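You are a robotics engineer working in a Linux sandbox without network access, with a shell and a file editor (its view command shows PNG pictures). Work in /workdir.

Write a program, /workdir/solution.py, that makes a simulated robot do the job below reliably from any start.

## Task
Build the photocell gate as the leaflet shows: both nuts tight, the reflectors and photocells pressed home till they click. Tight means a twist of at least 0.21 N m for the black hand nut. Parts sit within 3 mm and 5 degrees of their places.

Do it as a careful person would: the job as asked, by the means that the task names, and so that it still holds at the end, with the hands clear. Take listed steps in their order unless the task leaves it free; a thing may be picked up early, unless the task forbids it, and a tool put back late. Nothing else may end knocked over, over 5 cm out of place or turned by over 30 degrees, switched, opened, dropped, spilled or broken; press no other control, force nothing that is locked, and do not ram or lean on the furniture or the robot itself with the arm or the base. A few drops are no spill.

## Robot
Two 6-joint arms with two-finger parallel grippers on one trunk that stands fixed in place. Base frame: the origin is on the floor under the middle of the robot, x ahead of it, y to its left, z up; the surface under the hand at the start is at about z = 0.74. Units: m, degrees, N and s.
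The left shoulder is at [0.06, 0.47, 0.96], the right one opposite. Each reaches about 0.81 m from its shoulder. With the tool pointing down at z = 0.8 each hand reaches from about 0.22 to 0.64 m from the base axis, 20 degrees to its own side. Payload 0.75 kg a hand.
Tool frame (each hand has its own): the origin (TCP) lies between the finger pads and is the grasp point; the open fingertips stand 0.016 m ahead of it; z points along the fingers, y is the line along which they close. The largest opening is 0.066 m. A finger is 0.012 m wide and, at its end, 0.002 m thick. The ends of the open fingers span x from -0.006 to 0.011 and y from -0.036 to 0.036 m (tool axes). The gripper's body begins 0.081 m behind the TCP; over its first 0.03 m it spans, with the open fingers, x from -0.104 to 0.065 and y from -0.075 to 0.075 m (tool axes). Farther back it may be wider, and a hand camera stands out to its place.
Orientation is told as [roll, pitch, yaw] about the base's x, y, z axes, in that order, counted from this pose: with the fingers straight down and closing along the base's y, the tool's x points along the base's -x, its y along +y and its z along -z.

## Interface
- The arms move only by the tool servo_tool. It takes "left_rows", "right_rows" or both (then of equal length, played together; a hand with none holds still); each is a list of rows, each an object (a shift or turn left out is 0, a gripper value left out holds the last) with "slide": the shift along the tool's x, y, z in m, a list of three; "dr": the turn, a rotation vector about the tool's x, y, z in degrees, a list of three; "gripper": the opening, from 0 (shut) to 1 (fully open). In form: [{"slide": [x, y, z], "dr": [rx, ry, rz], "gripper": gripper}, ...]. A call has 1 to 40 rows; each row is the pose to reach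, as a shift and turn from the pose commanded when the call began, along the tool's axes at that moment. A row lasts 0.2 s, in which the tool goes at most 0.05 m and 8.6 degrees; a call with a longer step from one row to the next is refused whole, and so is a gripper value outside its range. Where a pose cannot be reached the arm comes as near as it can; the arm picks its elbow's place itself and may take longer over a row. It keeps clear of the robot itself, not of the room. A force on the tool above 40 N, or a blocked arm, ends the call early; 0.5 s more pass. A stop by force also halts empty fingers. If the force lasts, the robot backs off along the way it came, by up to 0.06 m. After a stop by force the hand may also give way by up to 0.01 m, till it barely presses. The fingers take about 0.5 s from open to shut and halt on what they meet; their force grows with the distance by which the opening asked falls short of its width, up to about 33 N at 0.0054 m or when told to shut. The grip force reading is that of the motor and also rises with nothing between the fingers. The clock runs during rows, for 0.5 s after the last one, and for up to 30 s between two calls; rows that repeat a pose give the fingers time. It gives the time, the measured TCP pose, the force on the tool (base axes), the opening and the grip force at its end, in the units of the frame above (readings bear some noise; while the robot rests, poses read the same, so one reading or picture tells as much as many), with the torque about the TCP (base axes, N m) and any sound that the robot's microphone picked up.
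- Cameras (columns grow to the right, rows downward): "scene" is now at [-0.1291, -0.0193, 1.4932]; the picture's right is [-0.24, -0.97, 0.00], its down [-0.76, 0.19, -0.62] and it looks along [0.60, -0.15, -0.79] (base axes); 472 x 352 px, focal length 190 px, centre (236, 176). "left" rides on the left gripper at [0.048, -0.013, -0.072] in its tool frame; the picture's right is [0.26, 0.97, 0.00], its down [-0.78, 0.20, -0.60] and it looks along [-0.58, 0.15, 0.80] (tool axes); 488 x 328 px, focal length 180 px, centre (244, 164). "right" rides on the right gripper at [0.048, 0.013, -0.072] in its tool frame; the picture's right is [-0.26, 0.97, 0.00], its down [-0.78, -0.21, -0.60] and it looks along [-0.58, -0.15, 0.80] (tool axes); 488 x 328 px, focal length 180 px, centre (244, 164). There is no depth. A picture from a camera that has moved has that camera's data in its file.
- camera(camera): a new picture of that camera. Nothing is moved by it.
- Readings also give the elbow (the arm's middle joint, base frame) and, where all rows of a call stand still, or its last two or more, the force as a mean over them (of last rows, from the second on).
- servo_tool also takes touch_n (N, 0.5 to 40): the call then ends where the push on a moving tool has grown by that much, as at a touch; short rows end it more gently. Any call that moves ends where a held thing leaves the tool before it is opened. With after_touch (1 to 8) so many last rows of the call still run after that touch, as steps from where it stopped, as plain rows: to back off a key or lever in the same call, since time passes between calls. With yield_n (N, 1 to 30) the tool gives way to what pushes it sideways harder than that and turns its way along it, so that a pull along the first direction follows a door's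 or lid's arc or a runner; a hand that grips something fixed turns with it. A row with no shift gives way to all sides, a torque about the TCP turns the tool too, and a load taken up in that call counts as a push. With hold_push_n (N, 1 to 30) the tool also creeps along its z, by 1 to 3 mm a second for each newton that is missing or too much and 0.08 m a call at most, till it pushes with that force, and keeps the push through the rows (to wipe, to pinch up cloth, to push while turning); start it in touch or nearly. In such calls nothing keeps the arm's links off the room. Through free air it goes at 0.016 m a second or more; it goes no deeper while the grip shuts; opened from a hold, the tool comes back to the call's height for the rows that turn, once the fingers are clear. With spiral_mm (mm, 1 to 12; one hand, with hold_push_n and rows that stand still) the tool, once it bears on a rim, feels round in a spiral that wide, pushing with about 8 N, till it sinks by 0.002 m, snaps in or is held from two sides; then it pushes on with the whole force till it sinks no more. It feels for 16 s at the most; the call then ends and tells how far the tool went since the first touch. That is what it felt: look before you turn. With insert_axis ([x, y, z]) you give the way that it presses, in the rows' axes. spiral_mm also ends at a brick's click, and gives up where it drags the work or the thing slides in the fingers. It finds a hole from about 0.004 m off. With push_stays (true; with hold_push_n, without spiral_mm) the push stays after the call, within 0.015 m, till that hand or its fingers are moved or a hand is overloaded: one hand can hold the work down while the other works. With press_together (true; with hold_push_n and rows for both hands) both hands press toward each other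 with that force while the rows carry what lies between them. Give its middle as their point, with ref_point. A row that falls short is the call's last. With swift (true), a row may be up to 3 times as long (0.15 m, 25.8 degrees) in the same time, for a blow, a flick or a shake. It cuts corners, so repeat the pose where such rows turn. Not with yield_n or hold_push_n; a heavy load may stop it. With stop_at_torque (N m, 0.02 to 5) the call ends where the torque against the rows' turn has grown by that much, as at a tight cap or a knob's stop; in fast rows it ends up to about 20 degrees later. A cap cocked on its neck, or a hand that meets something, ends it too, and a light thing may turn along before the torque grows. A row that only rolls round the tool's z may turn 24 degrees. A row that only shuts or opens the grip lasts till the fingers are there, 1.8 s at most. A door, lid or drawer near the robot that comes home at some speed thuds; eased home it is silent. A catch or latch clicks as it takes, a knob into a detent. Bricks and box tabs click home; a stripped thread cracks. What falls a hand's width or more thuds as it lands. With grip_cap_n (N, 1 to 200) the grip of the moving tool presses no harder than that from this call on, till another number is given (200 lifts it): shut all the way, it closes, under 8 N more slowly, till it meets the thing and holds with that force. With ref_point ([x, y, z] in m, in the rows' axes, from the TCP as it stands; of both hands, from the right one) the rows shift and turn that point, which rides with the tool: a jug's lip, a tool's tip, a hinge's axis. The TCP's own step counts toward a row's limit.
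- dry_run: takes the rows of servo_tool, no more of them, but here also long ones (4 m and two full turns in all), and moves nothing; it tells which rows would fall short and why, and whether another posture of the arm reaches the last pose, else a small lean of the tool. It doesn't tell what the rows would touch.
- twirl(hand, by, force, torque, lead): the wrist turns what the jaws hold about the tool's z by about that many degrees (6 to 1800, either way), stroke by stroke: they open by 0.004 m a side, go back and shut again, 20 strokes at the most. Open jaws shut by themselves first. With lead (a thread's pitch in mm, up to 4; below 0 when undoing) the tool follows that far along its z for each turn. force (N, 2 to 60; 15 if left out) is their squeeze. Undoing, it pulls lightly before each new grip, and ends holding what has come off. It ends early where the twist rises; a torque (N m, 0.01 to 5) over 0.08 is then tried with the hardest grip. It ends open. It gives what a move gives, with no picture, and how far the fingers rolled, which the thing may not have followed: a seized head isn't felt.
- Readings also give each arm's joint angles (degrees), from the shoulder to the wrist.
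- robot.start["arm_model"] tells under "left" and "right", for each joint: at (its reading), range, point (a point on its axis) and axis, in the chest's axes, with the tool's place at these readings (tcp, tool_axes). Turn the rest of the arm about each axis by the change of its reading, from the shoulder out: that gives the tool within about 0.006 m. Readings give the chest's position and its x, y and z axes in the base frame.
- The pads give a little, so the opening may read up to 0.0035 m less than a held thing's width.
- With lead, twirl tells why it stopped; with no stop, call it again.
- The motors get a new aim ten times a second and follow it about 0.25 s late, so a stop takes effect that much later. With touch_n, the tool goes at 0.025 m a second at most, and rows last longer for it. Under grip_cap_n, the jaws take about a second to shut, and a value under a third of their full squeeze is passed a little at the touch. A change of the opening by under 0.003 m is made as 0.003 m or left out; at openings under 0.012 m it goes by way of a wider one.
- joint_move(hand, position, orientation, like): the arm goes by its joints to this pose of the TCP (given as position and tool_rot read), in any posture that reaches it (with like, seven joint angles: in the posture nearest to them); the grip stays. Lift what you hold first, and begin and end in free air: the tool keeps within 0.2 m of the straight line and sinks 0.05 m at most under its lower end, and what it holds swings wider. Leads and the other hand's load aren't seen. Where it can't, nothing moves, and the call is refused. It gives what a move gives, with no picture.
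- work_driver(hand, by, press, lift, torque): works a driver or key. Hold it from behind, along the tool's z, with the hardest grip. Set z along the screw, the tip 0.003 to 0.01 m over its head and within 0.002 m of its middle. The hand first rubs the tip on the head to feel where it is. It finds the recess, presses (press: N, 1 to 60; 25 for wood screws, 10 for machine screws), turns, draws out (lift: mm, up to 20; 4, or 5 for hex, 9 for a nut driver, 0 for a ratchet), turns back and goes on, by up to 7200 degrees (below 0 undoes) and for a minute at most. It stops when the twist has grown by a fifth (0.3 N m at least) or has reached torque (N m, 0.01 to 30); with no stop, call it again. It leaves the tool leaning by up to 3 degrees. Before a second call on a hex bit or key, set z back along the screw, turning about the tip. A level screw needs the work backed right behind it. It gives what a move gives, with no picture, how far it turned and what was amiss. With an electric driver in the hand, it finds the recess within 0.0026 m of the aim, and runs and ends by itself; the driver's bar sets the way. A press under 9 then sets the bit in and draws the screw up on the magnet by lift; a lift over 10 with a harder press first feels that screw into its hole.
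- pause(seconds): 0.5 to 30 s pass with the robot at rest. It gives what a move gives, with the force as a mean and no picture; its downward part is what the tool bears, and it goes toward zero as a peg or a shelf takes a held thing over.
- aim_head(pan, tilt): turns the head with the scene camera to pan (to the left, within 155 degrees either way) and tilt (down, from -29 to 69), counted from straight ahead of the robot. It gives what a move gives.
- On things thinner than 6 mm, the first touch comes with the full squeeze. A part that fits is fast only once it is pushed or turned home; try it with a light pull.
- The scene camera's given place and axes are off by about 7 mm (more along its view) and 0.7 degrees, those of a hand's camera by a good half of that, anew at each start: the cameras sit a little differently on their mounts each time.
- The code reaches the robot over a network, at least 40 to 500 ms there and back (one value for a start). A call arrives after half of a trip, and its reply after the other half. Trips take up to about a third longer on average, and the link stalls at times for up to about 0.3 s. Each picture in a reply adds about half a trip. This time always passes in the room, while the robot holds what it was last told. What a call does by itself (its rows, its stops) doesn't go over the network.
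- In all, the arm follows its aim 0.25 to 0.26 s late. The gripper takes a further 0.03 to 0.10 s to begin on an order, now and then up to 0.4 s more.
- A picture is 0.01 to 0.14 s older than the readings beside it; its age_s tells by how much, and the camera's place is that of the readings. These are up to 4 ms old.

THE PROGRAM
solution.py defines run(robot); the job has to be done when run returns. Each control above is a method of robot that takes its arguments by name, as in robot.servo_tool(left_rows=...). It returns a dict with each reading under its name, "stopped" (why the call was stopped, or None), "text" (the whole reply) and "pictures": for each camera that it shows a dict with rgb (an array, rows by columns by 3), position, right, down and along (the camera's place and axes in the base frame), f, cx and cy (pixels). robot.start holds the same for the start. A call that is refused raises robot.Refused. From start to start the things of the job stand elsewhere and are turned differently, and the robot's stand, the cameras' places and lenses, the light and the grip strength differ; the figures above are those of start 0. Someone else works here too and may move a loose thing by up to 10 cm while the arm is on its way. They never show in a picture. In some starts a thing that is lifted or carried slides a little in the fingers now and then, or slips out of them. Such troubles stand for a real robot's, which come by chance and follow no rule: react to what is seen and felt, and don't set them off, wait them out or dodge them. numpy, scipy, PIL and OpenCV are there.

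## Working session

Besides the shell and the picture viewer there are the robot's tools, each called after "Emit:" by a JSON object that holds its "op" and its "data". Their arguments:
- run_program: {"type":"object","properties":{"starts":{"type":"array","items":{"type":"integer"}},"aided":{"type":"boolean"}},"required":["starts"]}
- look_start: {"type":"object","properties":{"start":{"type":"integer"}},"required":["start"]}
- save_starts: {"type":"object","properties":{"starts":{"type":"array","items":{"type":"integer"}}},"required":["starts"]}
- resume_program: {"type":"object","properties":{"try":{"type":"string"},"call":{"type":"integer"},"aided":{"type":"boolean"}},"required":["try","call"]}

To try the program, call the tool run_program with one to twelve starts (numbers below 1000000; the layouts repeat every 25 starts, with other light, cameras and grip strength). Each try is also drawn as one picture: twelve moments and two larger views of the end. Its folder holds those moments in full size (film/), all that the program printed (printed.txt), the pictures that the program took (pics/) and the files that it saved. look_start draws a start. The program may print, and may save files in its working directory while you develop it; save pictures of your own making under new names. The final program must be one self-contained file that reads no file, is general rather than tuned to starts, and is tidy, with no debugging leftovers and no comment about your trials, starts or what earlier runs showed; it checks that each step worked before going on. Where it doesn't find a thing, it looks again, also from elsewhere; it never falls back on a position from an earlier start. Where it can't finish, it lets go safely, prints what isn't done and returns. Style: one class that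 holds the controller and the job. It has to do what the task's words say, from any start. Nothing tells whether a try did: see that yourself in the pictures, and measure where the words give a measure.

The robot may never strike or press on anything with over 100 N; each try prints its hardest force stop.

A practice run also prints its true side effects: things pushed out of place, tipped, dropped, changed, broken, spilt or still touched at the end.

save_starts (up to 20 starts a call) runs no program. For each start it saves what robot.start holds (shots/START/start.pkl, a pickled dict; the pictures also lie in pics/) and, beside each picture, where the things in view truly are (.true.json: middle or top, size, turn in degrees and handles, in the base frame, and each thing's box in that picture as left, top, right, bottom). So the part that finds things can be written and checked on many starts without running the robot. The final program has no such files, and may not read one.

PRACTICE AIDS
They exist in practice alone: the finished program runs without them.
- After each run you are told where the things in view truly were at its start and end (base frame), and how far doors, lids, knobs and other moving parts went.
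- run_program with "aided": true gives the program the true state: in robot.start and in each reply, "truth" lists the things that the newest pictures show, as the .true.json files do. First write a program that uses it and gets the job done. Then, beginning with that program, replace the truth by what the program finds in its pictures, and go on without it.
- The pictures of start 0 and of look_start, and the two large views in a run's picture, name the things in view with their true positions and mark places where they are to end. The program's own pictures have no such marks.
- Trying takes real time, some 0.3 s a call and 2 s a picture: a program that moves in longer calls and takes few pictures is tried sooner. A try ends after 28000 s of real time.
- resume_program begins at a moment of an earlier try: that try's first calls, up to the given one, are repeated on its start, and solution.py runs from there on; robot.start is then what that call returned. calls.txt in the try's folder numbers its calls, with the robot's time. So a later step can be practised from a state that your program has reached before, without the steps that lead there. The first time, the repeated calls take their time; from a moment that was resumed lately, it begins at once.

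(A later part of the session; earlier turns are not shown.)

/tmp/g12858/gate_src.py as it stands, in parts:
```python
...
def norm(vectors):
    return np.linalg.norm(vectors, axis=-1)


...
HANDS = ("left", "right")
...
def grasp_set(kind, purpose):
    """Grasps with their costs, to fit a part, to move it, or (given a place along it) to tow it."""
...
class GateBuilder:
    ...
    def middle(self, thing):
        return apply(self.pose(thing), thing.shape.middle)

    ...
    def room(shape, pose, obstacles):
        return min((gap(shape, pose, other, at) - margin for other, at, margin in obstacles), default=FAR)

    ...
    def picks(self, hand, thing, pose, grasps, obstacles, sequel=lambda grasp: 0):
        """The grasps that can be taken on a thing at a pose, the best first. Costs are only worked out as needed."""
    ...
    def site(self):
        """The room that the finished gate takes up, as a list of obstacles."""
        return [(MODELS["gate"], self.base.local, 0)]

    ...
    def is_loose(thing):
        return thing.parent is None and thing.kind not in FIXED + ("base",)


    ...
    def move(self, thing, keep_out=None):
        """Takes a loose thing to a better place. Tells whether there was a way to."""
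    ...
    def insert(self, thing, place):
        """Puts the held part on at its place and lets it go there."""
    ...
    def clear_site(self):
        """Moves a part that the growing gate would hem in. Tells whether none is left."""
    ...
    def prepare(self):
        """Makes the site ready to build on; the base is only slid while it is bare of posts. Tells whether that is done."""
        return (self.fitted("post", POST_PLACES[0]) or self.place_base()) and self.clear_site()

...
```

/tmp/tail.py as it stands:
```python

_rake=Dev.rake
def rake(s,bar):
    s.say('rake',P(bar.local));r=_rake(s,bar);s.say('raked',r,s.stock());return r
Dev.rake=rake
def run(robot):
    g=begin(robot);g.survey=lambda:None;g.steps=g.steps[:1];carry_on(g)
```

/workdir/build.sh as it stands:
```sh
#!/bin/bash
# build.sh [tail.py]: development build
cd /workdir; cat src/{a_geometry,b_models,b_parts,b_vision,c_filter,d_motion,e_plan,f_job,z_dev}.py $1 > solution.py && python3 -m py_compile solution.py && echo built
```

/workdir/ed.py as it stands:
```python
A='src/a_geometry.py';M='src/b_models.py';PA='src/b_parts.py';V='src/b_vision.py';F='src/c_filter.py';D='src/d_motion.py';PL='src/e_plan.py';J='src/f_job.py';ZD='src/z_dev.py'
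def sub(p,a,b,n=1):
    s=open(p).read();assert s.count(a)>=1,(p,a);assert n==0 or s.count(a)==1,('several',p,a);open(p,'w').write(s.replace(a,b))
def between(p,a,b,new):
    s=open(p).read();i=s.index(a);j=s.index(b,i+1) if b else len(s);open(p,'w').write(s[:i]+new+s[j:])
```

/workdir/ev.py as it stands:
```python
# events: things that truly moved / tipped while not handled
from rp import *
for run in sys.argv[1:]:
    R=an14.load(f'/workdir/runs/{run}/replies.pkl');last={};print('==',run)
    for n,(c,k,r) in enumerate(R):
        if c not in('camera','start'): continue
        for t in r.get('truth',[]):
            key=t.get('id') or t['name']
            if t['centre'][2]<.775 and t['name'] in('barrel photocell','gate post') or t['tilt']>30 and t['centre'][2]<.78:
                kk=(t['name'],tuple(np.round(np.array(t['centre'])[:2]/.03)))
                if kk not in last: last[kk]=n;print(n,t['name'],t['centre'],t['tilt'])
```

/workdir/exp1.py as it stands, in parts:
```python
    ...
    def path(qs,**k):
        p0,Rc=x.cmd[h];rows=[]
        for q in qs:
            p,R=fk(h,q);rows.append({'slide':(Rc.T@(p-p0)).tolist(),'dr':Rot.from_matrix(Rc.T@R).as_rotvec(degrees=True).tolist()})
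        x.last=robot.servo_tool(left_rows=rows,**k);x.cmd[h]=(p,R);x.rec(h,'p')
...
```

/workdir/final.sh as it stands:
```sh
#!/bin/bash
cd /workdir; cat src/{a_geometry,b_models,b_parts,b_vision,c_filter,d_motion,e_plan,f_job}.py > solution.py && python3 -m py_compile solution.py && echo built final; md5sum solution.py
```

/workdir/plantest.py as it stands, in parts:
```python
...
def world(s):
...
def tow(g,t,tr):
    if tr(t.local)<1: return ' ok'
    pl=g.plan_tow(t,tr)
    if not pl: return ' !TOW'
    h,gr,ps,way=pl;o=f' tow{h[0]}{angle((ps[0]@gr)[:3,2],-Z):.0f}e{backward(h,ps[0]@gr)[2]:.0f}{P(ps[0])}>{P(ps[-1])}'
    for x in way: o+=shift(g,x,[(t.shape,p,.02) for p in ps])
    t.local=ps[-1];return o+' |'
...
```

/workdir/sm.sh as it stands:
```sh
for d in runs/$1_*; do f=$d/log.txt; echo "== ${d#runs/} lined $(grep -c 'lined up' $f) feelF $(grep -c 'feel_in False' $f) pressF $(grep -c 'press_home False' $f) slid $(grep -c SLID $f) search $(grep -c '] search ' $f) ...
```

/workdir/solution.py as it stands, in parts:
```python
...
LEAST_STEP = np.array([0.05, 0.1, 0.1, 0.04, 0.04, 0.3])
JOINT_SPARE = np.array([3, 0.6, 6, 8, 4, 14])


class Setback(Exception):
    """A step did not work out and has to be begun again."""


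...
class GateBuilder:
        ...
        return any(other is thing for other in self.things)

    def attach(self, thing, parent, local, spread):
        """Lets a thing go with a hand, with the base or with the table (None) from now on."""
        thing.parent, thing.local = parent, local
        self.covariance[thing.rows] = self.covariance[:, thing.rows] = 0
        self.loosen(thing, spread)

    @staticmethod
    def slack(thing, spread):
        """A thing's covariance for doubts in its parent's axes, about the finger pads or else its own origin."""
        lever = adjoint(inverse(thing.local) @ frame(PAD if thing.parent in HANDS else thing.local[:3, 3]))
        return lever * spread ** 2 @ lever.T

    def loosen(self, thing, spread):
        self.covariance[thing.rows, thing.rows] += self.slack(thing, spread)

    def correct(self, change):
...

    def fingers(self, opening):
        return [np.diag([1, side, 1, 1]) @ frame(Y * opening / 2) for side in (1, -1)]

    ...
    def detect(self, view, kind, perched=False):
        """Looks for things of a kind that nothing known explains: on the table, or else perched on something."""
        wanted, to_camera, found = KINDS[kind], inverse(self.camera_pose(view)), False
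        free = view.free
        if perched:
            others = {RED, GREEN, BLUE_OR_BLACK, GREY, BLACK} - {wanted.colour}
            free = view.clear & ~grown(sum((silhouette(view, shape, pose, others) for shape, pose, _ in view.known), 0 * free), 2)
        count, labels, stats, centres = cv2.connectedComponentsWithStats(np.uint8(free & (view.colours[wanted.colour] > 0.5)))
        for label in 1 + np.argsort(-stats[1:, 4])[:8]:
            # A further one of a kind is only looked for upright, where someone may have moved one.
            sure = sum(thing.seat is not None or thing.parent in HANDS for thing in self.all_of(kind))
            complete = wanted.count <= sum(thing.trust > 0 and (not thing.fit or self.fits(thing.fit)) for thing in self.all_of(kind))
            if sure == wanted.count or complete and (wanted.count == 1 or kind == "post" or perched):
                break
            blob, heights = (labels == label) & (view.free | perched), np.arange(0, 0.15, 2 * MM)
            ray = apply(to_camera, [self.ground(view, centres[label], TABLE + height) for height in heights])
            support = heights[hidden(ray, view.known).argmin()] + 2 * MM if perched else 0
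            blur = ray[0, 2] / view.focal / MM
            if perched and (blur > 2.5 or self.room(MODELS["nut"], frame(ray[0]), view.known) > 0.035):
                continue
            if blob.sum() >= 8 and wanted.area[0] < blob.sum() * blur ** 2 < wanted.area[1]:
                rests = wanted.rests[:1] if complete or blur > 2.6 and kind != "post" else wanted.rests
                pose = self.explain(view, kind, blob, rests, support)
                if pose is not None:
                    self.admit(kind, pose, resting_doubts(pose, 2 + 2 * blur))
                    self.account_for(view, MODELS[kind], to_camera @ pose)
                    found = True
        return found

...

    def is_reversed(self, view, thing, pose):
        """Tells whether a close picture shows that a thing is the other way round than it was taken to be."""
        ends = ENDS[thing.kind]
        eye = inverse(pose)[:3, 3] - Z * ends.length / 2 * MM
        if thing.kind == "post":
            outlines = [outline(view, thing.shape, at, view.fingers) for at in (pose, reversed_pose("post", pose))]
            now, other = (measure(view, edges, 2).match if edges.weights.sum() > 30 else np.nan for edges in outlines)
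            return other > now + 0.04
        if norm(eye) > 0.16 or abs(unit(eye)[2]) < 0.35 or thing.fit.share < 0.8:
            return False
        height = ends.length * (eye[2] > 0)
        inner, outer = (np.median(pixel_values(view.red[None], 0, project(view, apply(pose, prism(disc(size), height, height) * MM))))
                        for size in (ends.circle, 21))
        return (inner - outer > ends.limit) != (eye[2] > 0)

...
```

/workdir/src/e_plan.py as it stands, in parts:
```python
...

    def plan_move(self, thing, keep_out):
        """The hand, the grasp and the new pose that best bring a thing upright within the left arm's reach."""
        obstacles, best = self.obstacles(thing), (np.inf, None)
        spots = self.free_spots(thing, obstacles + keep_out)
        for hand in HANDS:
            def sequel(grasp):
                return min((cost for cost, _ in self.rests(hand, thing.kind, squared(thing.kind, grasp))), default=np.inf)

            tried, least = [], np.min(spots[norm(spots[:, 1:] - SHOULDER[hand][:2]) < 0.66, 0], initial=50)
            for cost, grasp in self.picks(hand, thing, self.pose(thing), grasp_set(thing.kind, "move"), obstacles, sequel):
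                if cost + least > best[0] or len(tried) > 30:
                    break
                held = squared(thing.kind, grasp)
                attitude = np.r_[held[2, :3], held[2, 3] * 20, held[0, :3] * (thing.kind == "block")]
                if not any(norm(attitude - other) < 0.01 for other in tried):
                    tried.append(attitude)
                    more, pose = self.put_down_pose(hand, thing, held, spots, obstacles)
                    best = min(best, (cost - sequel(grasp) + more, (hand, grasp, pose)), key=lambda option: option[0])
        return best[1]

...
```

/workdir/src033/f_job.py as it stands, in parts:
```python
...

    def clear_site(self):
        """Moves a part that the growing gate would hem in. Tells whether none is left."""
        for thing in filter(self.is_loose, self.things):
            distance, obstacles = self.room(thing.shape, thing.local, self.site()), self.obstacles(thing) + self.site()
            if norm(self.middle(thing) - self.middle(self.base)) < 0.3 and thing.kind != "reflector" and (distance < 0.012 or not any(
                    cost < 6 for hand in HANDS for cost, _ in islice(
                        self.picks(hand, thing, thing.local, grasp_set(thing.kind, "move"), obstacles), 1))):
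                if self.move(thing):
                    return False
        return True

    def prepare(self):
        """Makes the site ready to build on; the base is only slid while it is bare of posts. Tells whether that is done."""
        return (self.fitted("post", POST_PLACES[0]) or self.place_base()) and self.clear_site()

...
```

```bash
cd /workdir && export OMP_NUM_THREADS=1 OPENBLAS_NUM_THREADS=1 && python3 - <<'E'
from ed import *
between(J,"    def clear_site(self):","    def prepare(self):",'''    def clear_site(self):
        """Moves a part that the growing gate would hem in. Tells whether none is left."""
        return not any(thing.kind != "reflector" and self.is_loose(thing) and self.hemmed_in(thing) and self.move(thing)
                       for thing in self.things)

''')
sub(PL,'''    def plan_move(self, thing, keep_out):''','''    def hemmed_in(self, thing):
        """Tells whether the finished gate would leave too little room for a loose part, or for a hand that takes it."""
        def pick_cost(more):
            grasps, obstacles = grasp_set(thing.kind, "move"), self.obstacles(thing) + more
            return min(next(self.picks(hand, thing, thing.local, grasps, obstacles), [np.inf])[0] for hand in HANDS)

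        return norm(self.middle(thing) - self.middle(self.base)) < 0.3 and (
            self.room(thing.shape, thing.local, self.site()) < 0.012 or pick_cost(self.site()) > max(6, pick_cost([]) + 1))

    def plan_move(self, thing, keep_out):''')
E
cat > /tmp/cs2.py <<'E'
import sys;sys.path.insert(0,'/workdir')
from plantest import *
for s in map(int,sys.argv[1:]):
    g=world(s);o=tow(g,g.base,g.base_trouble);t0=time.time()
    print(s,[t.kind for t in g.things if g.is_loose(t) and t.kind!='reflector' and g.hemmed_in(t)],'%.1fs'%(time.time()-t0),flush=True)
E
python3 /tmp/cs2.py 23 15 5 13 12 4; grep -n "clear_site\|hemmed" src/z_dev.py; grep -n "SETBACK" -B8 -A8 runs/034_start152/log.txt | cut -c1-230 | head -80
```

```text
23 [] 0.8s
15 [] 0.8s
5 [] 0.4s
13 [] 0.3s
12 [] 0.2s
4 [] 0.0s
1-[27 66s] survey [] bas(509,-7,741 y89 t0)t3 pos(587,223,745 y89 t0)t3 pos(588,275,746 y89 t0)t3 bar(654,-55,740 y103 t0)t3 blo(375,307,741 y50 t0)t1 blo(545,425,740 y2 t0)t2 ref(361,70,740 y0 t0)t1 ref(527,-164,740 y-1 t0)t3 ref
2-[27 66s] tow base (509,-7,741 y89 t0) 26.1 ('left', '(379,339,741 y111 t0)', ['block'])
3-[27 66s] pick left block (375,307,741 y50 t0) lean 0
4-[36 82s]   SLID block [-1.   0.3  1.1  1.3 -1.1 -0.1] 1 0.86 0.90
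5-[36 82s]   holds 26.9 in hand off [-0.8  0.3  1.8  1.3 -1.2 -0.1] 0.86 0.90
6-  [37] servo_tool: stopped in row 8 (left hand): the held thing left the tool; the commanded pose is now the measured one
7:SETBACK the block slipped out of the fingers
8-[38 86s] search ['block']
9-[41 90s] searched [] bas(505,-6,742 y89 t0)t3 pos(587,223,745 y89 t0)t2 pos(588,275,745 y89 t0)t3 bar(650,-53,740 y103 t0)t3 blo(554,423,740 y2 t0)t2 ref(361,70,740 y0 t0)t1 ref(527,-164,740 y-1 t0)t3 ref(562,-235,740 y1 t0)t2 p
10-[41 90s] tow base (505,-6,742 y89 t0) 25.9 ('left', '(378,339,742 y111 t0)', ['block'])
11-[41 90s] pick left block (405,391,756 y42 t89) lean 44
12-[52 110s]   holds 29.2 in hand off [-1.1  0.   1.4  0.2 -0.6  0.3] 1.00 1.00
13-[54 118s]   SLID block [-0.8  0.  -0.   0.1 -3.  -0.1] 1 1.00 0.90
14-[59 126s]   put at (587,507,780 y153 t90) now (586,506,779 y30 t90) 0.97 0.99
15-[59 126s] tow base (505,-6,742 y89 t0) 26.0 ('left', '(378,339,742 y111 t0)', [])
16:SETBACK the base does not lie as it seemed to
17-[61 136s] tow base (495,3,741 y89 t0) 25.7 ('left', '(361,340,741 y112 t0)', [])
18-[92 176s] checkpoint reflector-52_92
19-[92 176s] pick left reflector (361,72,740 y0 t0) lean 0
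20-[102 194s]   SLID reflector [-1.4  0.2  0.7 -0.5  0.7 -0. ] 1 0.98 0.99
21-[102 194s]   holds 28.3 in hand off [-1.   0.2  0.  -0.5  1.1 -0. ] 0.98 0.99
22-[108 205s]     settle 2 [-0.9  0.4 -2.3] -> [-0.5 -0.2 -2.2]
23-[108 205s]   lined up [0. 0.] reflector est [-51.7  -0.1  33.5] z-axis [-0.4  0.5] yaw 14.7 fit 1.00 0.99 0.69 TRUE [-50.9   0.4  35. ] tilt 2 yaw 32
24-[110 208s]   feel_in True sunk 3.9
--
121-[377 693s]   feel_in True sunk 19.5
122-[379 696s]     bear 12 w 0 moved [ 0.1  0.1 -0.1] foot [ -0.9  -0.  128. ] [2.7, -0.8, 6.9]
123-[380 697s]     bear 0 w 0 moved [-0.1  0.1  0.1] foot [ -0.7   0.1 128.1] [-1.4, 1.9, -5.5]
124-[380 697s]   press_home True sunk 28.5
125-[384 702s]   accept? bar est [  0.5   0.5 135.7] z-axis [-0.1  0.9] yaw -0.0 fit 0.97 0.97 0.63 TRUE [  1.3   0.6 135. ] tilt 0 yaw 0
126-[384 702s] DONE bar 0
127-[385 703s] checkpoint nut-108_385
128-[385 703s] pick right nut (364,-68,740 y4 t0) lean 0
129:SETBACK the nut is not where it was
130-[389 718s] checkpoint nut-108_389
131-[389 718s] pick left nut (315,-46,740 y-0 t0) lean 0
132-[399 742s]   SLID nut [-3.1  0.3 -0.1  0.4 -0.2 -0. ] 1 0.88 0.94
133-[399 742s]   holds 27.5 in hand off [-2.7  0.3 -0.7  0.4 -0.5 -0. ] 0.88 0.94
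134-[405 755s]     settle 1 [-1.1 -0.4 -2.4] -> [ 0.7  0.1 -2. ]
135-[405 755s]   lined up [0. 0.] nut est [-108.1    0.4  170.4] z-axis [0.5 0. ] yaw -30.2 fit 0.83 0.94 0.70 TRUE [-106.6   -0.6  172. ] tilt 1 yaw 25
136-[410 765s]     bear 12 w 2 moved [-0.7  1.9 -3.1] foot [-107.2    0.3  149.4] [1.0, 0.8, 5.0]
137-[410 765s]   feel_in True sunk 6.8
```

```bash
cd /workdir && ./build.sh && cp -r src src035
```

```text
built
```

Emit:
{"op": "run_program", "data": {"starts": [132,133,134,135,136,137,138,139,140,141,142,143], "aided": true}}

```text
start 132: the program ran to its end; ended at 1640 s after 749 calls; force stops 0; side effects: none; picture: runs/035_start132/film.png
truly, at the start (base frame, m): gate base middle [0.459, 0.075, 0.759], turned 80.0 degrees; gate post middle [0.56, 0.296, 0.816], turned -90.0 degrees; guide block middle [0.54, 0.377, 0.755], turned -99.0 degrees; gate post middle [0.56, 0.244, 0.816], turned -90.0 degrees; guide block middle [0.269, 0.205, 0.755], turned -109.0 degrees; cross bar middle [0.587, 0.082, 0.747], turned -88.0 degrees; black hand nut middle [0.431, -0.359, 0.748], turned 105.0 degrees; black hand nut middle [0.359, -0.198, 0.748], turned -45.0 degrees; barrel photocell middle [0.546, -0.164, 0.783], turned 9.0 degrees; reflector middle [0.42, -0.207, 0.747], turned 99.0 degrees; barrel photocell middle [0.623, -0.225, 0.783], turned -114.0 degrees; reflector middle [0.488, -0.265, 0.747], turned 99.0 degrees; barrel photocell middle [0.743, -0.183, 0.783], turned -166.0 degrees; reflector middle [0.289, -0.297, 0.747], turned 69.0 degrees; leaflet middle [0.749, 0.102, 0.873], turned -97.0 degrees
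truly, at the end (base frame, m): gate base middle [0.372, 0.353, 0.759], turned 104.0 degrees; gate post middle [0.346, 0.458, 0.825], turned -79.0 degrees; guide block middle [0.346, 0.458, 0.793], turned -78.0 degrees; gate post middle [0.398, 0.249, 0.825], turned -79.0 degrees; guide block middle [0.398, 0.248, 0.793], turned -78.0 degrees; cross bar middle [0.372, 0.354, 0.875], turned -76.0 degrees; black hand nut middle [0.346, 0.458, 0.891], turned 114.0 degrees; black hand nut middle [0.398, 0.249, 0.891], turned -73.0 degrees; barrel photocell middle [0.385, 0.304, 0.885], turned 102.0 degrees; reflector middle [0.372, 0.353, 0.761], turned 174.0 degrees; barrel photocell middle [0.372, 0.354, 0.885], turned -4.0 degrees; reflector middle [0.359, 0.404, 0.761], turned 158.0 degrees; barrel photocell middle [0.36, 0.405, 0.885], turned -121.0 degrees; reflector middle [0.384, 0.303, 0.761], turned 128.0 degrees
Setback: the reflector is not where it was
Setback: the block slipped out of the fingers
The gate is built.
LEFT [] 749 calls cpu 64

start 133: the program ran to its end; ended at 1629 s after 730 calls; force stops 0; side effects: none; picture: runs/035_start133/film.png
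truly, at the start (base frame, m): gate base middle [0.49, 0.034, 0.759], turned -88.0 degrees; gate post middle [0.56, 0.296, 0.816], turned -90.0 degrees; guide block middle [0.48, 0.356, 0.755], turned 68.0 degrees; gate post middle [0.56, 0.244, 0.816], turned -90.0 degrees; guide block middle [0.664, 0.351, 0.755], turned 132.0 degrees; cross bar middle [0.586, 0.059, 0.747], turned -87.0 degrees; black hand nut middle [0.366, 0.086, 0.748], turned -26.0 degrees; black hand nut middle [0.615, -0.379, 0.748], turned 64.0 degrees; barrel photocell middle [0.382, -0.024, 0.783], turned 112.0 degrees; reflector middle [0.345, -0.207, 0.747], turned 169.0 degrees; barrel photocell middle [0.557, -0.253, 0.785], turned -104.0 degrees; reflector middle [0.322, -0.381, 0.747], turned -27.0 degrees; barrel photocell middle [0.258, -0.132, 0.783], turned 173.0 degrees; reflector middle [0.412, -0.222, 0.747], turned -129.0 degrees; leaflet middle [0.743, 0.027, 0.873], turned -91.0 degrees
truly, at the end (base frame, m): gate base middle [0.364, 0.345, 0.759], turned -70.0 degrees; gate post middle [0.327, 0.446, 0.825], turned -73.0 degrees; guide block middle [0.327, 0.446, 0.793], turned 108.0 degrees; gate post middle [0.401, 0.243, 0.825], turned -72.0 degrees; guide block middle [0.401, 0.243, 0.793], turned 108.0 degrees; cross bar middle [0.364, 0.345, 0.875], turned -70.0 degrees; black hand nut middle [0.401, 0.243, 0.891], turned -54.0 degrees; black hand nut middle [0.327, 0.446, 0.891], turned 77.0 degrees; barrel photocell middle [0.382, 0.296, 0.885], turned -77.0 degrees; reflector middle [0.382, 0.296, 0.761], turned -19.0 degrees; barrel photocell middle [0.346, 0.394, 0.885], turned -7.0 degrees; reflector middle [0.346, 0.393, 0.761], turned 54.0 degrees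; barrel photocell middle [0.364, 0.345, 0.885], turned -160.0 degrees; reflector middle [0.364, 0.345, 0.761], turned -64.0 degrees
Setback: the reflector is not where it was
The gate is built.
LEFT [] 730 calls cpu 58

start 134: the program ran to its end; ended at 1510 s after 700 calls; force stops 0; side effects: none; picture: runs/035_start134/film.png
truly, at the start (base frame, m): gate base middle [0.487, 0.061, 0.759], turned -93.0 degrees; gate post middle [0.56, 0.296, 0.816], turned -90.0 degrees; guide block middle [0.424, 0.297, 0.755], turned 29.0 degrees; gate post middle [0.56, 0.244, 0.816], turned -90.0 degrees; guide block middle [0.244, 0.056, 0.755], turned -45.0 degrees; cross bar middle [0.588, 0.057, 0.747], turned -86.0 degrees; black hand nut middle [0.359, -0.024, 0.748], turned -33.0 degrees; black hand nut middle [0.648, -0.149, 0.748], turned 59.0 degrees; barrel photocell middle [0.443, -0.129, 0.783], turned 73.0 degrees; reflector middle [0.321, -0.332, 0.747], turned -164.0 degrees; barrel photocell middle [0.435, -0.226, 0.783], turned 151.0 degrees; reflector middle [0.382, -0.121, 0.747], turned 21.0 degrees; barrel photocell middle [0.372, -0.271, 0.783], turned -36.0 degrees; reflector middle [0.363, 0.1, 0.747], turned -72.0 degrees
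truly, at the end (base frame, m): gate base middle [0.375, 0.352, 0.759], turned -69.0 degrees; gate post middle [0.337, 0.453, 0.825], turned -72.0 degrees; guide block middle [0.336, 0.453, 0.793], turned 108.0 degrees; gate post middle [0.413, 0.25, 0.825], turned -71.0 degrees; guide block middle [0.412, 0.25, 0.793], turned 109.0 degrees; cross bar middle [0.375, 0.352, 0.875], turned -70.0 degrees; black hand nut middle [0.413, 0.25, 0.891], turned -56.0 degrees; black hand nut middle [0.337, 0.453, 0.891], turned 140.0 degrees; barrel photocell middle [0.393, 0.303, 0.885], turned 123.0 degrees; reflector middle [0.356, 0.4, 0.761], turned -84.0 degrees; barrel photocell middle [0.375, 0.352, 0.885], turned -144.0 degrees; reflector middle [0.375, 0.352, 0.761], turned 71.0 degrees; barrel photocell middle [0.357, 0.4, 0.885], turned 44.0 degrees; reflector middle [0.393, 0.303, 0.761], turned -51.0 degrees
The gate is built.
LEFT [] 700 calls cpu 58

start 135: the program ran to its end; ended at 1590 s after 727 calls; force stops 0; side effects: none; picture: runs/035_start135/film.png
truly, at the start (base frame, m): gate base middle [0.409, 0.305, 0.759], turned -91.0 degrees; gate post middle [0.56, 0.296, 0.816], turned -90.0 degrees; guide block middle [0.543, 0.404, 0.755], turned 14.0 degrees; gate post middle [0.56, 0.244, 0.816], turned -90.0 degrees; guide block middle [0.611, 0.107, 0.755], turned -137.0 degrees; cross bar middle [0.413, 0.012, 0.747], turned -98.0 degrees; black hand nut middle [0.604, -0.383, 0.748], turned -178.0 degrees; black hand nut middle [0.492, -0.032, 0.748], turned -95.0 degrees; barrel photocell middle [0.525, 0.023, 0.783], turned -156.0 degrees; reflector middle [0.747, -0.27, 0.747], turned -108.0 degrees; barrel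 photocell middle [0.658, -0.262, 0.783], turned 0.0 degrees; reflector middle [0.535, -0.199, 0.747], turned 86.0 degrees; barrel photocell middle [0.29, -0.282, 0.783], turned 137.0 degrees; reflector middle [0.28, -0.174, 0.747], turned -18.0 degrees
truly, at the end (base frame, m): gate base middle [0.409, 0.305, 0.759], turned -91.0 degrees; gate post middle [0.411, 0.413, 0.825], turned -94.0 degrees; guide block middle [0.407, 0.197, 0.793], turned 87.0 degrees; gate post middle [0.407, 0.197, 0.825], turned -4.0 degrees; guide block middle [0.411, 0.413, 0.793], turned -93.0 degrees; cross bar middle [0.409, 0.305, 0.875], turned -91.0 degrees; black hand nut middle [0.41, 0.413, 0.891], turned -61.0 degrees; black hand nut middle [0.406, 0.197, 0.891], turned -88.0 degrees; barrel photocell middle [0.409, 0.305, 0.885], turned -143.0 degrees; reflector middle [0.41, 0.357, 0.761], turned -5.0 degrees; barrel photocell middle [0.408, 0.253, 0.885], turned 73.0 degrees; reflector middle [0.409, 0.305, 0.761], turned 173.0 degrees; barrel photocell middle [0.409, 0.357, 0.885], turned -151.0 degrees; reflector middle [0.408, 0.253, 0.761], turned 26.0 degrees
The gate is built.
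LEFT [] 727 calls cpu 69

start 136: the program ran to its end; ended at 1735 s after 801 calls; force stops 0; side effects: none; picture: runs/035_start136/film.png
truly, at the start (base frame, m): gate base middle [0.475, 0.045, 0.759], turned -88.0 degrees; gate post middle [0.56, 0.296, 0.816], turned -90.0 degrees; guide block middle [0.487, 0.239, 0.755], turned 149.0 degrees; gate post middle [0.56, 0.244, 0.816], turned -90.0 degrees; guide block middle [0.344, 0.157, 0.755], turned 114.0 degrees; cross bar middle [0.591, 0.072, 0.747], turned -98.0 degrees; black hand nut middle [0.376, -0.057, 0.748], turned -166.0 degrees; black hand nut middle [0.493, -0.205, 0.748], turned -121.0 degrees; barrel photocell middle [0.611, -0.14, 0.785], turned 149.0 degrees; reflector middle [0.534, -0.322, 0.747], turned 129.0 degrees; barrel photocell middle [0.421, -0.251, 0.783], turned -168.0 degrees; reflector middle [0.336, -0.19, 0.747], turned -48.0 degrees; barrel photocell middle [0.552, -0.173, 0.783], turned 76.0 degrees; reflector middle [0.387, 0.055, 0.747], turned -50.0 degrees
truly, at the end (base frame, m): gate base middle [0.361, 0.333, 0.759], turned -71.0 degrees; gate post middle [0.326, 0.435, 0.825], turned -74.0 degrees; guide block middle [0.326, 0.435, 0.793], turned -73.0 degrees; gate post middle [0.395, 0.231, 0.825], turned -74.0 degrees; guide block middle [0.395, 0.231, 0.793], turned 107.0 degrees; cross bar middle [0.36, 0.333, 0.875], turned -72.0 degrees; black hand nut middle [0.395, 0.23, 0.891], turned 166.0 degrees; black hand nut middle [0.325, 0.435, 0.891], turned -116.0 degrees; barrel photocell middle [0.343, 0.382, 0.885], turned -164.0 degrees; reflector middle [0.344, 0.382, 0.761], turned -170.0 degrees; barrel photocell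 middle [0.376, 0.284, 0.885], turned -101.0 degrees; reflector middle [0.361, 0.333, 0.761], turned -17.0 degrees; barrel photocell middle [0.36, 0.333, 0.885], turned 167.0 degrees; reflector middle [0.377, 0.284, 0.761], turned -80.0 degrees
Setback: the fingers did not close well on the photocell
The gate is built.
LEFT [] 801 calls cpu 70

start 137: the program ran to its end; ended at 1949 s after 809 calls; force stops 0; side effects: none; picture: runs/035_start137/film.png
truly, at the start (base frame, m): gate base middle [0.392, 0.091, 0.759], turned -55.0 degrees; gate post middle [0.56, 0.296, 0.816], turned -90.0 degrees; guide block middle [0.629, 0.252, 0.755], turned 110.0 degrees; gate post middle [0.56, 0.244, 0.816], turned -90.0 degrees; guide block middle [0.562, 0.41, 0.755], turned 97.0 degrees; cross bar middle [0.58, 0.035, 0.747], turned -90.0 degrees; black hand nut middle [0.227, -0.122, 0.748], turned -126.0 degrees; black hand nut middle [0.311, -0.114, 0.748], turned -67.0 degrees; barrel photocell middle [0.459, -0.15, 0.783], turned -14.0 degrees; reflector middle [0.597, -0.389, 0.747], turned -111.0 degrees; barrel photocell middle [0.294, -0.311, 0.783], turned -2.0 degrees; reflector middle [0.397, -0.089, 0.747], turned 77.0 degrees; barrel photocell middle [0.642, -0.032, 0.783], turned -105.0 degrees
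truly, at the end (base frame, m): gate base middle [0.35, 0.292, 0.759], turned -75.0 degrees; gate post middle [0.322, 0.396, 0.825], turned -77.0 degrees; guide block middle [0.377, 0.187, 0.793], turned 103.0 degrees; gate post middle [0.377, 0.187, 0.825], turned -77.0 degrees; guide block middle [0.322, 0.396, 0.793], turned 103.0 degrees; cross bar middle [0.348, 0.291, 0.875], turned -75.0 degrees; black hand nut middle [0.321, 0.395, 0.891], turned 97.0 degrees; black hand nut middle [0.376, 0.187, 0.891], turned -93.0 degrees; barrel photocell middle [0.361, 0.241, 0.885], turned 36.0 degrees; reflector middle [0.337, 0.342, 0.761], turned -35.0 degrees; barrel photocell middle [0.335, 0.341, 0.886], turned 71.0 degrees; reflector middle [0.363, 0.241, 0.761], turned 121.0 degrees; barrel photocell middle [0.348, 0.291, 0.885], turned -73.0 degrees; reflector middle [0.35, 0.292, 0.761], turned -45.0 degrees
The gate is built.
LEFT [] 809 calls cpu 73

start 138: the program ran to its end; ended at 1521 s after 716 calls; force stops 0; side effects: none; picture: runs/035_start138/film.png
truly, at the start (base frame, m): gate base middle [0.482, -0.007, 0.759], turned -86.0 degrees; gate post middle [0.56, 0.296, 0.816], turned -90.0 degrees; guide block middle [0.299, 0.234, 0.755], turned 145.0 degrees; gate post middle [0.56, 0.244, 0.816], turned -90.0 degrees; guide block middle [0.567, 0.392, 0.755], turned -26.0 degrees; cross bar middle [0.578, 0.073, 0.747], turned -90.0 degrees; black hand nut middle [0.644, -0.057, 0.748], turned -27.0 degrees; black hand nut middle [0.495, -0.219, 0.748], turned -99.0 degrees; barrel photocell middle [0.621, -0.156, 0.783], turned -47.0 degrees; reflector middle [0.55, -0.249, 0.747], turned 110.0 degrees; barrel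 photocell middle [0.423, -0.285, 0.783], turned 103.0 degrees; reflector middle [0.336, -0.105, 0.747], turned -74.0 degrees; barrel photocell middle [0.395, 0.068, 0.783], turned -124.0 degrees; reflector middle [0.361, -0.251, 0.747], turned -85.0 degrees
truly, at the end (base frame, m): gate base middle [0.369, 0.345, 0.759], turned -73.0 degrees; gate post middle [0.337, 0.448, 0.825], turned -76.0 degrees; guide block middle [0.401, 0.242, 0.793], turned -75.0 degrees; gate post middle [0.401, 0.242, 0.825], turned -76.0 degrees; guide block middle [0.337, 0.448, 0.793], turned -74.0 degrees; cross bar middle [0.369, 0.346, 0.875], turned -73.0 degrees; black hand nut middle [0.337, 0.448, 0.891], turned 30.0 degrees; black hand nut middle [0.401, 0.242, 0.891], turned -98.0 degrees; barrel photocell middle [0.354, 0.395, 0.885], turned 35.0 degrees; reflector middle [0.354, 0.395, 0.761], turned -170.0 degrees; barrel photocell middle [0.369, 0.346, 0.885], turned -179.0 degrees; reflector middle [0.384, 0.295, 0.761], turned -42.0 degrees; barrel photocell middle [0.384, 0.296, 0.885], turned -107.0 degrees; reflector middle [0.369, 0.345, 0.761], turned -7.0 degrees
Setback: the reflector is not where it was
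The gate is built.
LEFT [] 716 calls cpu 65

start 139: the program ran to its end; ended at 1622 s after 763 calls; force stops 0; side effects: none; picture: runs/035_start139/film.png
truly, at the start (base frame, m): gate base middle [0.472, 0.033, 0.759], turned -91.0 degrees; gate post middle [0.56, 0.296, 0.816], turned -90.0 degrees; guide block middle [0.347, -0.008, 0.755], turned -157.0 degrees; gate post middle [0.56, 0.244, 0.816], turned -90.0 degrees; guide block middle [0.471, 0.419, 0.755], turned -72.0 degrees; cross bar middle [0.595, 0.053, 0.747], turned 77.0 degrees; black hand nut middle [0.388, -0.154, 0.748], turned -20.0 degrees; black hand nut middle [0.55, -0.387, 0.748], turned 50.0 degrees; barrel photocell middle [0.468, -0.153, 0.783], turned -145.0 degrees; barrel photocell middle [0.374, -0.083, 0.783], turned 131.0 degrees; reflector middle [0.527, -0.143, 0.747], turned 62.0 degrees; barrel photocell middle [0.471, -0.353, 0.783], turned 157.0 degrees; reflector middle [0.679, -0.321, 0.747], turned -11.0 degrees
truly, at the end (base frame, m): gate base middle [0.365, 0.339, 0.759], turned -73.0 degrees; gate post middle [0.333, 0.442, 0.825], turned -75.0 degrees; guide block middle [0.397, 0.236, 0.793], turned -75.0 degrees; gate post middle [0.396, 0.235, 0.825], turned -76.0 degrees; guide block middle [0.334, 0.442, 0.793], turned -75.0 degrees; cross bar middle [0.364, 0.338, 0.875], turned -73.0 degrees; black hand nut middle [0.396, 0.235, 0.891], turned -1.0 degrees; black hand nut middle [0.333, 0.443, 0.891], turned 152.0 degrees; barrel photocell middle [0.364, 0.338, 0.886], turned -99.0 degrees; reflector middle [0.365, 0.339, 0.761], turned -67.0 degrees; barrel photocell middle [0.379, 0.289, 0.886], turned 166.0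 degrees; reflector middle [0.381, 0.289, 0.761], turned 168.0 degrees; barrel photocell middle [0.349, 0.388, 0.886], turned -116.0 degrees; reflector middle [0.35, 0.389, 0.761], turned 52.0 degrees
The gate is built.
LEFT [] 763 calls cpu 68

start 140: the program ran to its end; ended at 1550 s after 711 calls; force stops 0; side effects: none; picture: runs/035_start140/film.png
truly, at the start (base frame, m): gate base middle [0.331, 0.11, 0.759], turned 94.0 degrees; gate post middle [0.56, 0.296, 0.816], turned -90.0 degrees; guide block middle [0.425, 0.232, 0.755], turned 159.0 degrees; gate post middle [0.56, 0.244, 0.816], turned -90.0 degrees; guide block middle [0.485, 0.268, 0.755], turned -177.0 degrees; cross bar middle [0.527, 0.071, 0.747], turned 95.0 degrees; black hand nut middle [0.489, -0.098, 0.748], turned 78.0 degrees; black hand nut middle [0.48, -0.383, 0.748], turned -103.0 degrees; barrel photocell middle [0.51, -0.243, 0.783], turned -117.0 degrees; reflector middle [0.445, -0.04, 0.747], turned 143.0 degrees; barrel photocell middle [0.492, -0.317, 0.783], turned 66.0 degrees; reflector middle [0.605, -0.013, 0.747], turned -96.0 degrees; barrel photocell middle [0.449, -0.17, 0.783], turned 32.0 degrees; reflector middle [0.674, -0.369, 0.747], turned -38.0 degrees
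truly, at the end (base frame, m): gate base middle [0.324, 0.267, 0.759], turned 89.0 degrees; gate post middle [0.325, 0.376, 0.825], turned -94.0 degrees; guide block middle [0.322, 0.16, 0.793], turned -92.0 degrees; gate post middle [0.322, 0.159, 0.825], turned -93.0 degrees; guide block middle [0.325, 0.376, 0.793], turned -92.0 degrees; cross bar middle [0.324, 0.268, 0.875], turned 89.0 degrees; black hand nut middle [0.322, 0.159, 0.891], turned 30.0 degrees; black hand nut middle [0.325, 0.376, 0.891], turned -59.0 degrees; barrel photocell middle [0.324, 0.268, 0.885], turned -51.0 degrees; reflector middle [0.323, 0.215, 0.761], turned 176.0 degrees; barrel photocell middle [0.325, 0.32, 0.885], turned 135.0 degrees; reflector middle [0.324, 0.267, 0.761], turned -67.0 degrees; barrel photocell middle [0.323, 0.216, 0.885], turned 59.0 degrees; reflector middle [0.324, 0.319, 0.761], turned 22.0 degrees
Setback: the base slipped out of the fingers
The gate is built.
LEFT [] 711 calls cpu 65

start 141: the program ran to its end; ended at 1517 s after 738 calls; force stops 0; side effects: none; picture: runs/035_start141/film.png
truly, at the start (base frame, m): gate base middle [0.451, -0.018, 0.759], turned -96.0 degrees; gate post middle [0.56, 0.296, 0.816], turned -90.0 degrees; guide block middle [0.367, 0.264, 0.755], turned 71.0 degrees; gate post middle [0.56, 0.244, 0.816], turned -90.0 degrees; guide block middle [0.45, 0.356, 0.755], turned 116.0 degrees; cross bar middle [0.618, 0.037, 0.747], turned -86.0 degrees; black hand nut middle [0.554, -0.392, 0.748], turned -92.0 degrees; black hand nut middle [0.292, -0.253, 0.748], turned 66.0 degrees; barrel photocell middle [0.496, -0.297, 0.783], turned -39.0 degrees; reflector middle [0.321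, 0.031, 0.747], turned -71.0 degrees; barrel photocell middle [0.661, -0.276, 0.783], turned 118.0 degrees; reflector middle [0.495, -0.205, 0.747], turned 1.0 degrees; barrel photocell middle [0.282, -0.124, 0.783], turned 26.0 degrees; reflector middle [0.389, -0.267, 0.747], turned 53.0 degrees
truly, at the end (base frame, m): gate base middle [0.356, 0.349, 0.759], turned -78.0 degrees; gate post middle [0.333, 0.455, 0.825], turned -81.0 degrees; guide block middle [0.333, 0.455, 0.793], turned 101.0 degrees; gate post middle [0.379, 0.244, 0.825], turned -81.0 degrees; guide block middle [0.379, 0.244, 0.793], turned 100.0 degrees; cross bar middle [0.356, 0.349, 0.875], turned -78.0 degrees; black hand nut middle [0.333, 0.455, 0.891], turned -82.0 degrees; black hand nut middle [0.379, 0.244, 0.891], turned 40.0 degrees; barrel photocell middle [0.356, 0.349, 0.885], turned 49.0 degrees; reflector middle [0.367, 0.298, 0.761], turned -46.0 degrees; barrel photocell middle [0.344, 0.4, 0.885], turned -155.0 degrees; reflector middle [0.345, 0.4, 0.761], turned 57.0 degrees; barrel photocell middle [0.367, 0.298, 0.885], turned 49.0 degrees; reflector middle [0.356, 0.349, 0.761], turned 123.0 degrees
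Setback: the nut is not where it was
The gate is built.
LEFT [] 738 calls cpu 62

start 142: the program ran to its end; ended at 1776 s after 805 calls; force stops 0; side effects: none; picture: runs/035_start142/film.png
truly, at the start (base frame, m): gate base middle [0.418, -0.085, 0.759], turned -167.0 degrees; gate post middle [0.61, 0.296, 0.816], turned -90.0 degrees; guide block middle [0.485, 0.34, 0.755], turned 115.0 degrees; gate post middle [0.61, 0.244, 0.816], turned -90.0 degrees; guide block middle [0.467, 0.083, 0.755], turned 60.0 degrees; cross bar middle [0.636, 0.043, 0.747], turned -74.0 degrees; black hand nut middle [0.529, -0.277, 0.748], turned -131.0 degrees; black hand nut middle [0.582, -0.385, 0.748], turned -149.0 degrees; barrel photocell middle [0.778, -0.302, 0.783], turned -24.0 degrees; reflector middle [0.416, -0.272, 0.747], turned 86.0 degrees; barrel photocell middle [0.674, -0.38, 0.783], turned 150.0 degrees; reflector middle [0.58, -0.2, 0.747], turned 17.0 degrees; barrel photocell middle [0.672, -0.284, 0.783], turned -150.0 degrees; reflector middle [0.511, 0.178, 0.747], turned 11.0 degrees
truly, at the end (base frame, m): gate base middle [0.301, 0.248, 0.759], turned 114.0 degrees; gate post middle [0.258, 0.347, 0.825], turned -159.0 degrees; guide block middle [0.345, 0.15, 0.793], turned 111.0 degrees; guide block middle [0.258, 0.347, 0.793], turned 111.0 degrees; cross bar middle [0.302, 0.248, 0.875], turned -66.0 degrees; black hand nut middle [0.345, 0.15, 0.891], turned -107.0 degrees; black hand nut middle [0.258, 0.347, 0.891], turned -66.0 degrees; barrel photocell middle [0.281, 0.295, 0.885], turned 11.0 degrees; reflector middle [0.301, 0.248, 0.761], turned 137.0 degrees; barrel photocell middle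 [0.302, 0.248, 0.885], turned -142.0 degrees; reflector middle [0.28, 0.296, 0.761], turned 84.0 degrees; barrel photocell middle [0.323, 0.2, 0.885], turned -96.0 degrees; reflector middle [0.322, 0.201, 0.761], turned -12.0 degrees
The gate is built.
LEFT [] 805 calls cpu 68

start 143: the program ran to its end; ended at 1582 s after 766 calls; force stops 0; side effects: none; picture: runs/035_start143/film.png
truly, at the start (base frame, m): gate base middle [0.374, 0.063, 0.759], turned -152.0 degrees; gate post middle [0.56, 0.296, 0.816], turned -90.0 degrees; guide block middle [0.411, 0.313, 0.755], turned 39.0 degrees; gate post middle [0.56, 0.244, 0.816], turned -90.0 degrees; guide block middle [0.474, -0.144, 0.755], turned 116.0 degrees; cross bar middle [0.58, 0.035, 0.747], turned -90.0 degrees; black hand nut middle [0.478, -0.074, 0.748], turned 164.0 degrees; black hand nut middle [0.412, -0.233, 0.748], turned -129.0 degrees; barrel photocell middle [0.48, -0.246, 0.783], turned -90.0 degrees; reflector middle [0.643, -0.059, 0.747], turned 87.0 degrees; barrel photocell middle [0.679, -0.185, 0.783], turned -23.0 degrees; reflector middle [0.493, -0.393, 0.747], turned 66.0 degrees; barrel photocell middle [0.539, -0.206, 0.783], turned -5.0 degrees; reflector middle [0.484, -0.3, 0.747], turned -108.0 degrees; leaflet middle [0.797, 0.115, 0.873], turned -83.0 degrees
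truly, at the end (base frame, m): gate base middle [0.344, 0.285, 0.759], turned -97.0 degrees; gate post middle [0.33, 0.178, 0.825], turned -99.0 degrees; guide block middle [0.358, 0.392, 0.793], turned 80.0 degrees; gate post middle [0.357, 0.392, 0.825], turned -9.0 degrees; guide block middle [0.33, 0.178, 0.793], turned -99.0 degrees; cross bar middle [0.343, 0.285, 0.875], turned -97.0 degrees; black hand nut middle [0.357, 0.392, 0.891], turned 50.0 degrees; black hand nut middle [0.329, 0.178, 0.891], turned -165.0 degrees; barrel photocell middle [0.349, 0.336, 0.886], turned -22.0 degrees; reflector middle [0.344, 0.285, 0.761], turned 140.0 degrees; barrel photocell middle [0.337, 0.233, 0.886], turned 16.0 degrees; reflector middle [0.338, 0.233, 0.761], turned 116.0 degrees; barrel photocell middle [0.343, 0.285, 0.886], turned 61.0 degrees; reflector middle [0.351, 0.336, 0.761], turned -71.0 degrees
The gate is built.
LEFT [] 766 calls cpu 62
```

```bash
cd /workdir && bash sm.sh 035 2>&1 | cut -c1-220 | head -40; grep -n "close well" -B8 -A14 runs/035_start136/log.txt | cut -c1-230; grep -n "base slipped" -B5 -A6 runs/035_start140/log.txt | cut -c1-230
```

```text
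== 035_start132 lined 15 feelF 2 pressF 0 slid 11 search 1 tight 0.40 0.41  rounds 16
== 035_start133 lined 14 feelF 1 pressF 0 slid 7 search 0 tight 0.36 0.38  rounds 16
== 035_start134 lined 13 feelF 0 pressF 0 slid 3 search 0 tight 0.37 0.37  rounds 17
== 035_start135 lined 13 feelF 0 pressF 0 slid 10 search 1 tight 0.40 0.34  rounds 16
== 035_start136 lined 16 feelF 3 pressF 0 slid 11 search 0 tight 0.36 0.42  rounds 16
== 035_start137 lined 16 feelF 3 pressF 0 slid 4 search 1 tight 0.38 0.36  rounds 17
== 035_start138 lined 13 feelF 0 pressF 0 slid 3 search 0 tight 0.35 0.37  rounds 16
== 035_start139 lined 14 feelF 1 pressF 0 slid 7 search 0 tight 0.40 0.35  rounds 17
== 035_start140 lined 13 feelF 0 pressF 0 slid 14 search 1 tight 0.36 0.34  rounds 16
== 035_start141 lined 13 feelF 0 pressF 0 slid 9 search 1 tight 0.37 0.40  rounds 17
== 035_start142 lined 14 feelF 1 pressF 0 slid 11 search 1 tight 0.36 0.35  rounds 16
== 035_start143 lined 14 feelF 1 pressF 0 slid 7 search 0 tight 0.35 0.34  rounds 16
285 guide block [0.503, 0.321, 0.755] 180
211-[719 1596s]     bear 20 w 0 moved [ 1.   0.2 -1.6] foot [ -0.3  -2.1 100.3] [3.7, -1.4, 17.9]
212-[720 1597s]     bear 0 w 0 moved [0.2 0.2 0.4] foot [ -0.2  -2.4 100.7] [2.7, -0.5, -2.4]
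213-[720 1597s]   press_home True sunk 41.6
214-[724 1602s]   accept? photocell est [  0.3   0.3 144.8] z-axis [0.1 0.5] yaw 0.0 fit 0.79 0.50 0.75 TRUE [  0.3   0.9 145. ] tilt 0 yaw -32
215-[724 1602s] DONE photocell 0
216-[725 1604s] checkpoint photocell52_725
217-[725 1604s] pick right photocell (610,-133,742 y1 t1) lean 24
218-[736 1624s]     settle 5 [ 3.4 -0.6  4.7] -> [3.5 2.3 6.9]
219:SETBACK the fingers did not close well on the photocell
220-[741 1632s] checkpoint photocell52_741
221-[741 1632s] pick right photocell (611,-133,742 y0 t1) lean 24
222-[750 1644s]     settle 4 [ 3.3 -0.5  3.2] -> [-1.  -0.4  0.1]
223-[753 1647s]   holds 16.3 in hand off [ 1.3 -0.2  0.1 -0.4 -0.1  0. ] 0.90 0.61
224-[760 1660s]   put at (400,80,740 y28 t0) now (395,80,740 y29 t0) 0.86 0.70
225-[760 1660s] pick left photocell (395,80,740 y29 t0) lean 0
226-[771 1685s]   holds 16.5 in hand off [-1.2  0.  -2.  -1.2  0.1 -0.1] 0.80 0.67
227-[780 1704s]     settle 5 [-0.8  0.8 -3. ] -> [ 0.8  0.2 -0.1]
228-[780 1704s]   lined up [0. 0.] photocell est [ 51.8   0.6 189.2] z-axis [0.2 0.4] yaw -44.8 fit 0.78 0.65 0.74 TRUE [ 52.2   1.1 194. ] tilt 0 yaw -3
229-[782 1707s]   feel_in False sunk 0.8
230-[785 1710s]     settle 0 [ 0.5 -0.2 -1.2] -> [ 0.5 -0.2 -1.2]
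231-[785 1710s]   lined up [0. 0.] photocell est [ 52.   -0.2 190.4] z-axis [ 0.  -0.1] yaw -44.9 fit 0.80 0.67 0.74 TRUE [ 53.8   2.6 192. ] tilt 0 yaw -3
232-[791 1718s]   feel_in True sunk 9.2
233-[793 1723s]     bear 12 w 0 moved [-1.2  0.3 -2.1] foot [ 51.7  -0.9 102. ] [1.8, -1.1, 2.4]
1-[27 60s] survey [] bas(327,117,741 y94 t0)t3 pos(556,252,746 y90 t0)t3 pos(556,304,746 y90 t0)t3 bar(523,78,740 y95 t0)t3 ref(442,-34,740 y0 t0)t3 ref(674,-366,740 y-0 t0)t3 ref(603,-7,739 y-0 t0)t3 nut(479,-380,740 y-0 t0)t3 nu
2-[27 60s] tow base (327,117,741 y94 t0) 12.0 ('left', '(323,272,741 y92 t0)', [])
3-  [40] servo_tool: stopped in row 3 (left hand): the held thing left the tool; the commanded pose is now the measured one
4:SETBACK the base slipped out of the fingers
5-[41 82s] search ['base']
6-[44 87s] searched [] pos(556,252,746 y90 t0)t3 pos(556,304,746 y90 t0)t3 bar(524,78,740 y95 t0)t3 ref(442,-34,740 y0 t0)t3 ref(674,-366,740 y-0 t0)t3 ref(603,-7,739 y-0 t0)t3 nut(478,-380,740 y-0 t0)t3 nut(486,-93,740 y1 t0)t3 b
7-[44 87s] tow base (323,216,740 y92 t0) 3.7 ('left', '(323,272,740 y92 t0)', [])
8-[63 115s] checkpoint reflector-52_63
9-[63 115s] pick right reflector (442,-34,740 y0 t0) lean 5
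10-[76 140s]   holds 28.9 in hand off [-0.3 -0.1 -1.9 -0.8  0.1  0. ] 0.97 0.99
```

```bash
cd /workdir && python3 - <<'E'
from ed import *
sub(F,'''JOINT_SPARE = np.array([3, 0.6, 6, 8, 4, 14])


class Setback(Exception):
    """A step did not work out and has to be begun again."""
''','''JOINT_SPARE = np.array([3, 0.6, 6, 8, 4, 14])
# Raised where a step did not work out and has to be begun again.
Setback = RuntimeError
''')
E
./final.sh; wc solution.py; awk '{ if (length($0)>m) m=length($0) } END {print m}' solution.py; python3 -m pyflakes solution.py 2>&1 | head; grep -n "^class \|print(\|open(\|truth\|pickle" solution.py; python3 - <<'E'
import ast,re
s=open('/workdir/solution.py').read();t=ast.parse(s)
names=[n.name for n in ast.walk(t) if isinstance(n,ast.FunctionDef)]+[x.id for n in t.body if isinstance(n,ast.Assign) for tg in n.targets for x in ast.walk(tg) if isinstance(x,ast.Name)]
print('used once:',[n for n in names if len(re.findall(r'\b'+n+r'\b',s))<2])
for n in ast.walk(t):
    if isinstance(n,ast.FunctionDef):
        st={x.id for x in ast.walk(n) if isinstance(x,ast.Name) and isinstance(x.ctx,ast.Store)}|{a.arg for a in n.args.args}
        ld={x.id for x in ast.walk(n) if isinstance(x,ast.Name) and isinstance(x.ctx,ast.Load)}
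        u=st-ld-{'_'}
        if u: print(n.name,u)
E
grep -n "#" solution.py | grep -v "# ----" | cut -c1-150
```

```text
built final
e15bea8bd36d034aaa2f6347f1fdc278  solution.py
  1964  13290 109565 solution.py
135
python3.13: No module named pyflakes
616:class GateBuilder:
1930:                print("Setback:", setback)
1954:            print(f"Not done: the {kind} at {place} mm from the middle of the base.")
1956:            print("The gate is built.")
used once: ['run', '__init__']
fingers {'self'}
detect {'count'}
is_reversed {'self'}
146:# Colours that a solid may have; one that is VAGUE only hides and blocks, as its edges are not known well.
248:# What the hands must keep clear of wherever the things are: the robot's own trunk and the wall beside the table.
476:# A photocell that lies rocks on its collar, and mostly stays with its tip down by this angle.
478:# For each kind: how many there are, the colour that shows it, where that colour lies on it, the least and the most
479:# of it (square millimetres), and its resting poses with the turn after which they repeat.
493:# Parts that look much the same either way round: their length, and for the round ones a circle on their ends that is
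494:# lighter than a limit on top (the nut's brass ring) or darker than it below (the reflector's hole).
497:# For each kind, in millimetres: its width between the fingers and their opening around it, the turn after which it
498:# looks the same, the heights at which it is gripped, the leans of the hand with which it can be fitted, the height of
499:# its seat on the base, how far it goes on from where it first touches, and how much of that shows that it is going on.
513:# Where a part is tried in turn if it does not go on, along and across the base.
515:# Parts that hide their places from the camera, and from how far aside (tool axes) those places are first looked at.
517:# Parts whose foot is seen from one side only, and by how much that misleads along the tool's x.
520:# How a thing may sit in the fingers after a grip, and how it may slide there later, with the odds against that.
527:# Twists in N m beyond the wrist's friction: what is aimed at, and the least that counts as tight with a margin.
539:# Raised where a step did not work out and has to be begun again.
587:        # One that lies on its side is taken by a wing, and one that is far off may be taken askew.
927:            # A further one of a kind is only looked for upright, where someone may have moved one.
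1105:                # The robot now commands the pose at which it stopped, which can only be guessed.
1198:        # The room that is asked for grows with the way from either end; an end that is hemmed in is left straight upward.
1462:                # The bar swings about a point on the other side of its middle.
1553:        # The pads centre the thing and square it up; along them it stays as it was.
1733:        # A photocell would swing in the fingers under such a push.
1752:        # A block is let slide the last bit by itself, or its post would meet the palm.
1764:        # A post that sticks halfway rights itself and drops once it is let go.
```

```bash
cd /workdir && python3 - <<'E'
from ed import *
sub(F,"    def fingers(self, opening):","    @staticmethod\n    def fingers(opening):")
sub(F,"    def is_reversed(self, view, thing, pose):","    @staticmethod\n    def is_reversed(view, thing, pose):")
sub(F,"count, labels, stats, centres =","_, labels, stats, centres =")
E
./final.sh && cp solution.py finals/v2.py && cp -r src src036 && python3 -c "
import importlib.util as u;s=u.spec_from_file_location('s','/workdir/solution.py');m=u.module_from_spec(s);s.loader.exec_module(m);print('imports', m.run)"
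```

```text
built final
2241d73ffeac3a5a8c62910e7549d661  solution.py
imports <function run at 0x7fb28af9d300>
```

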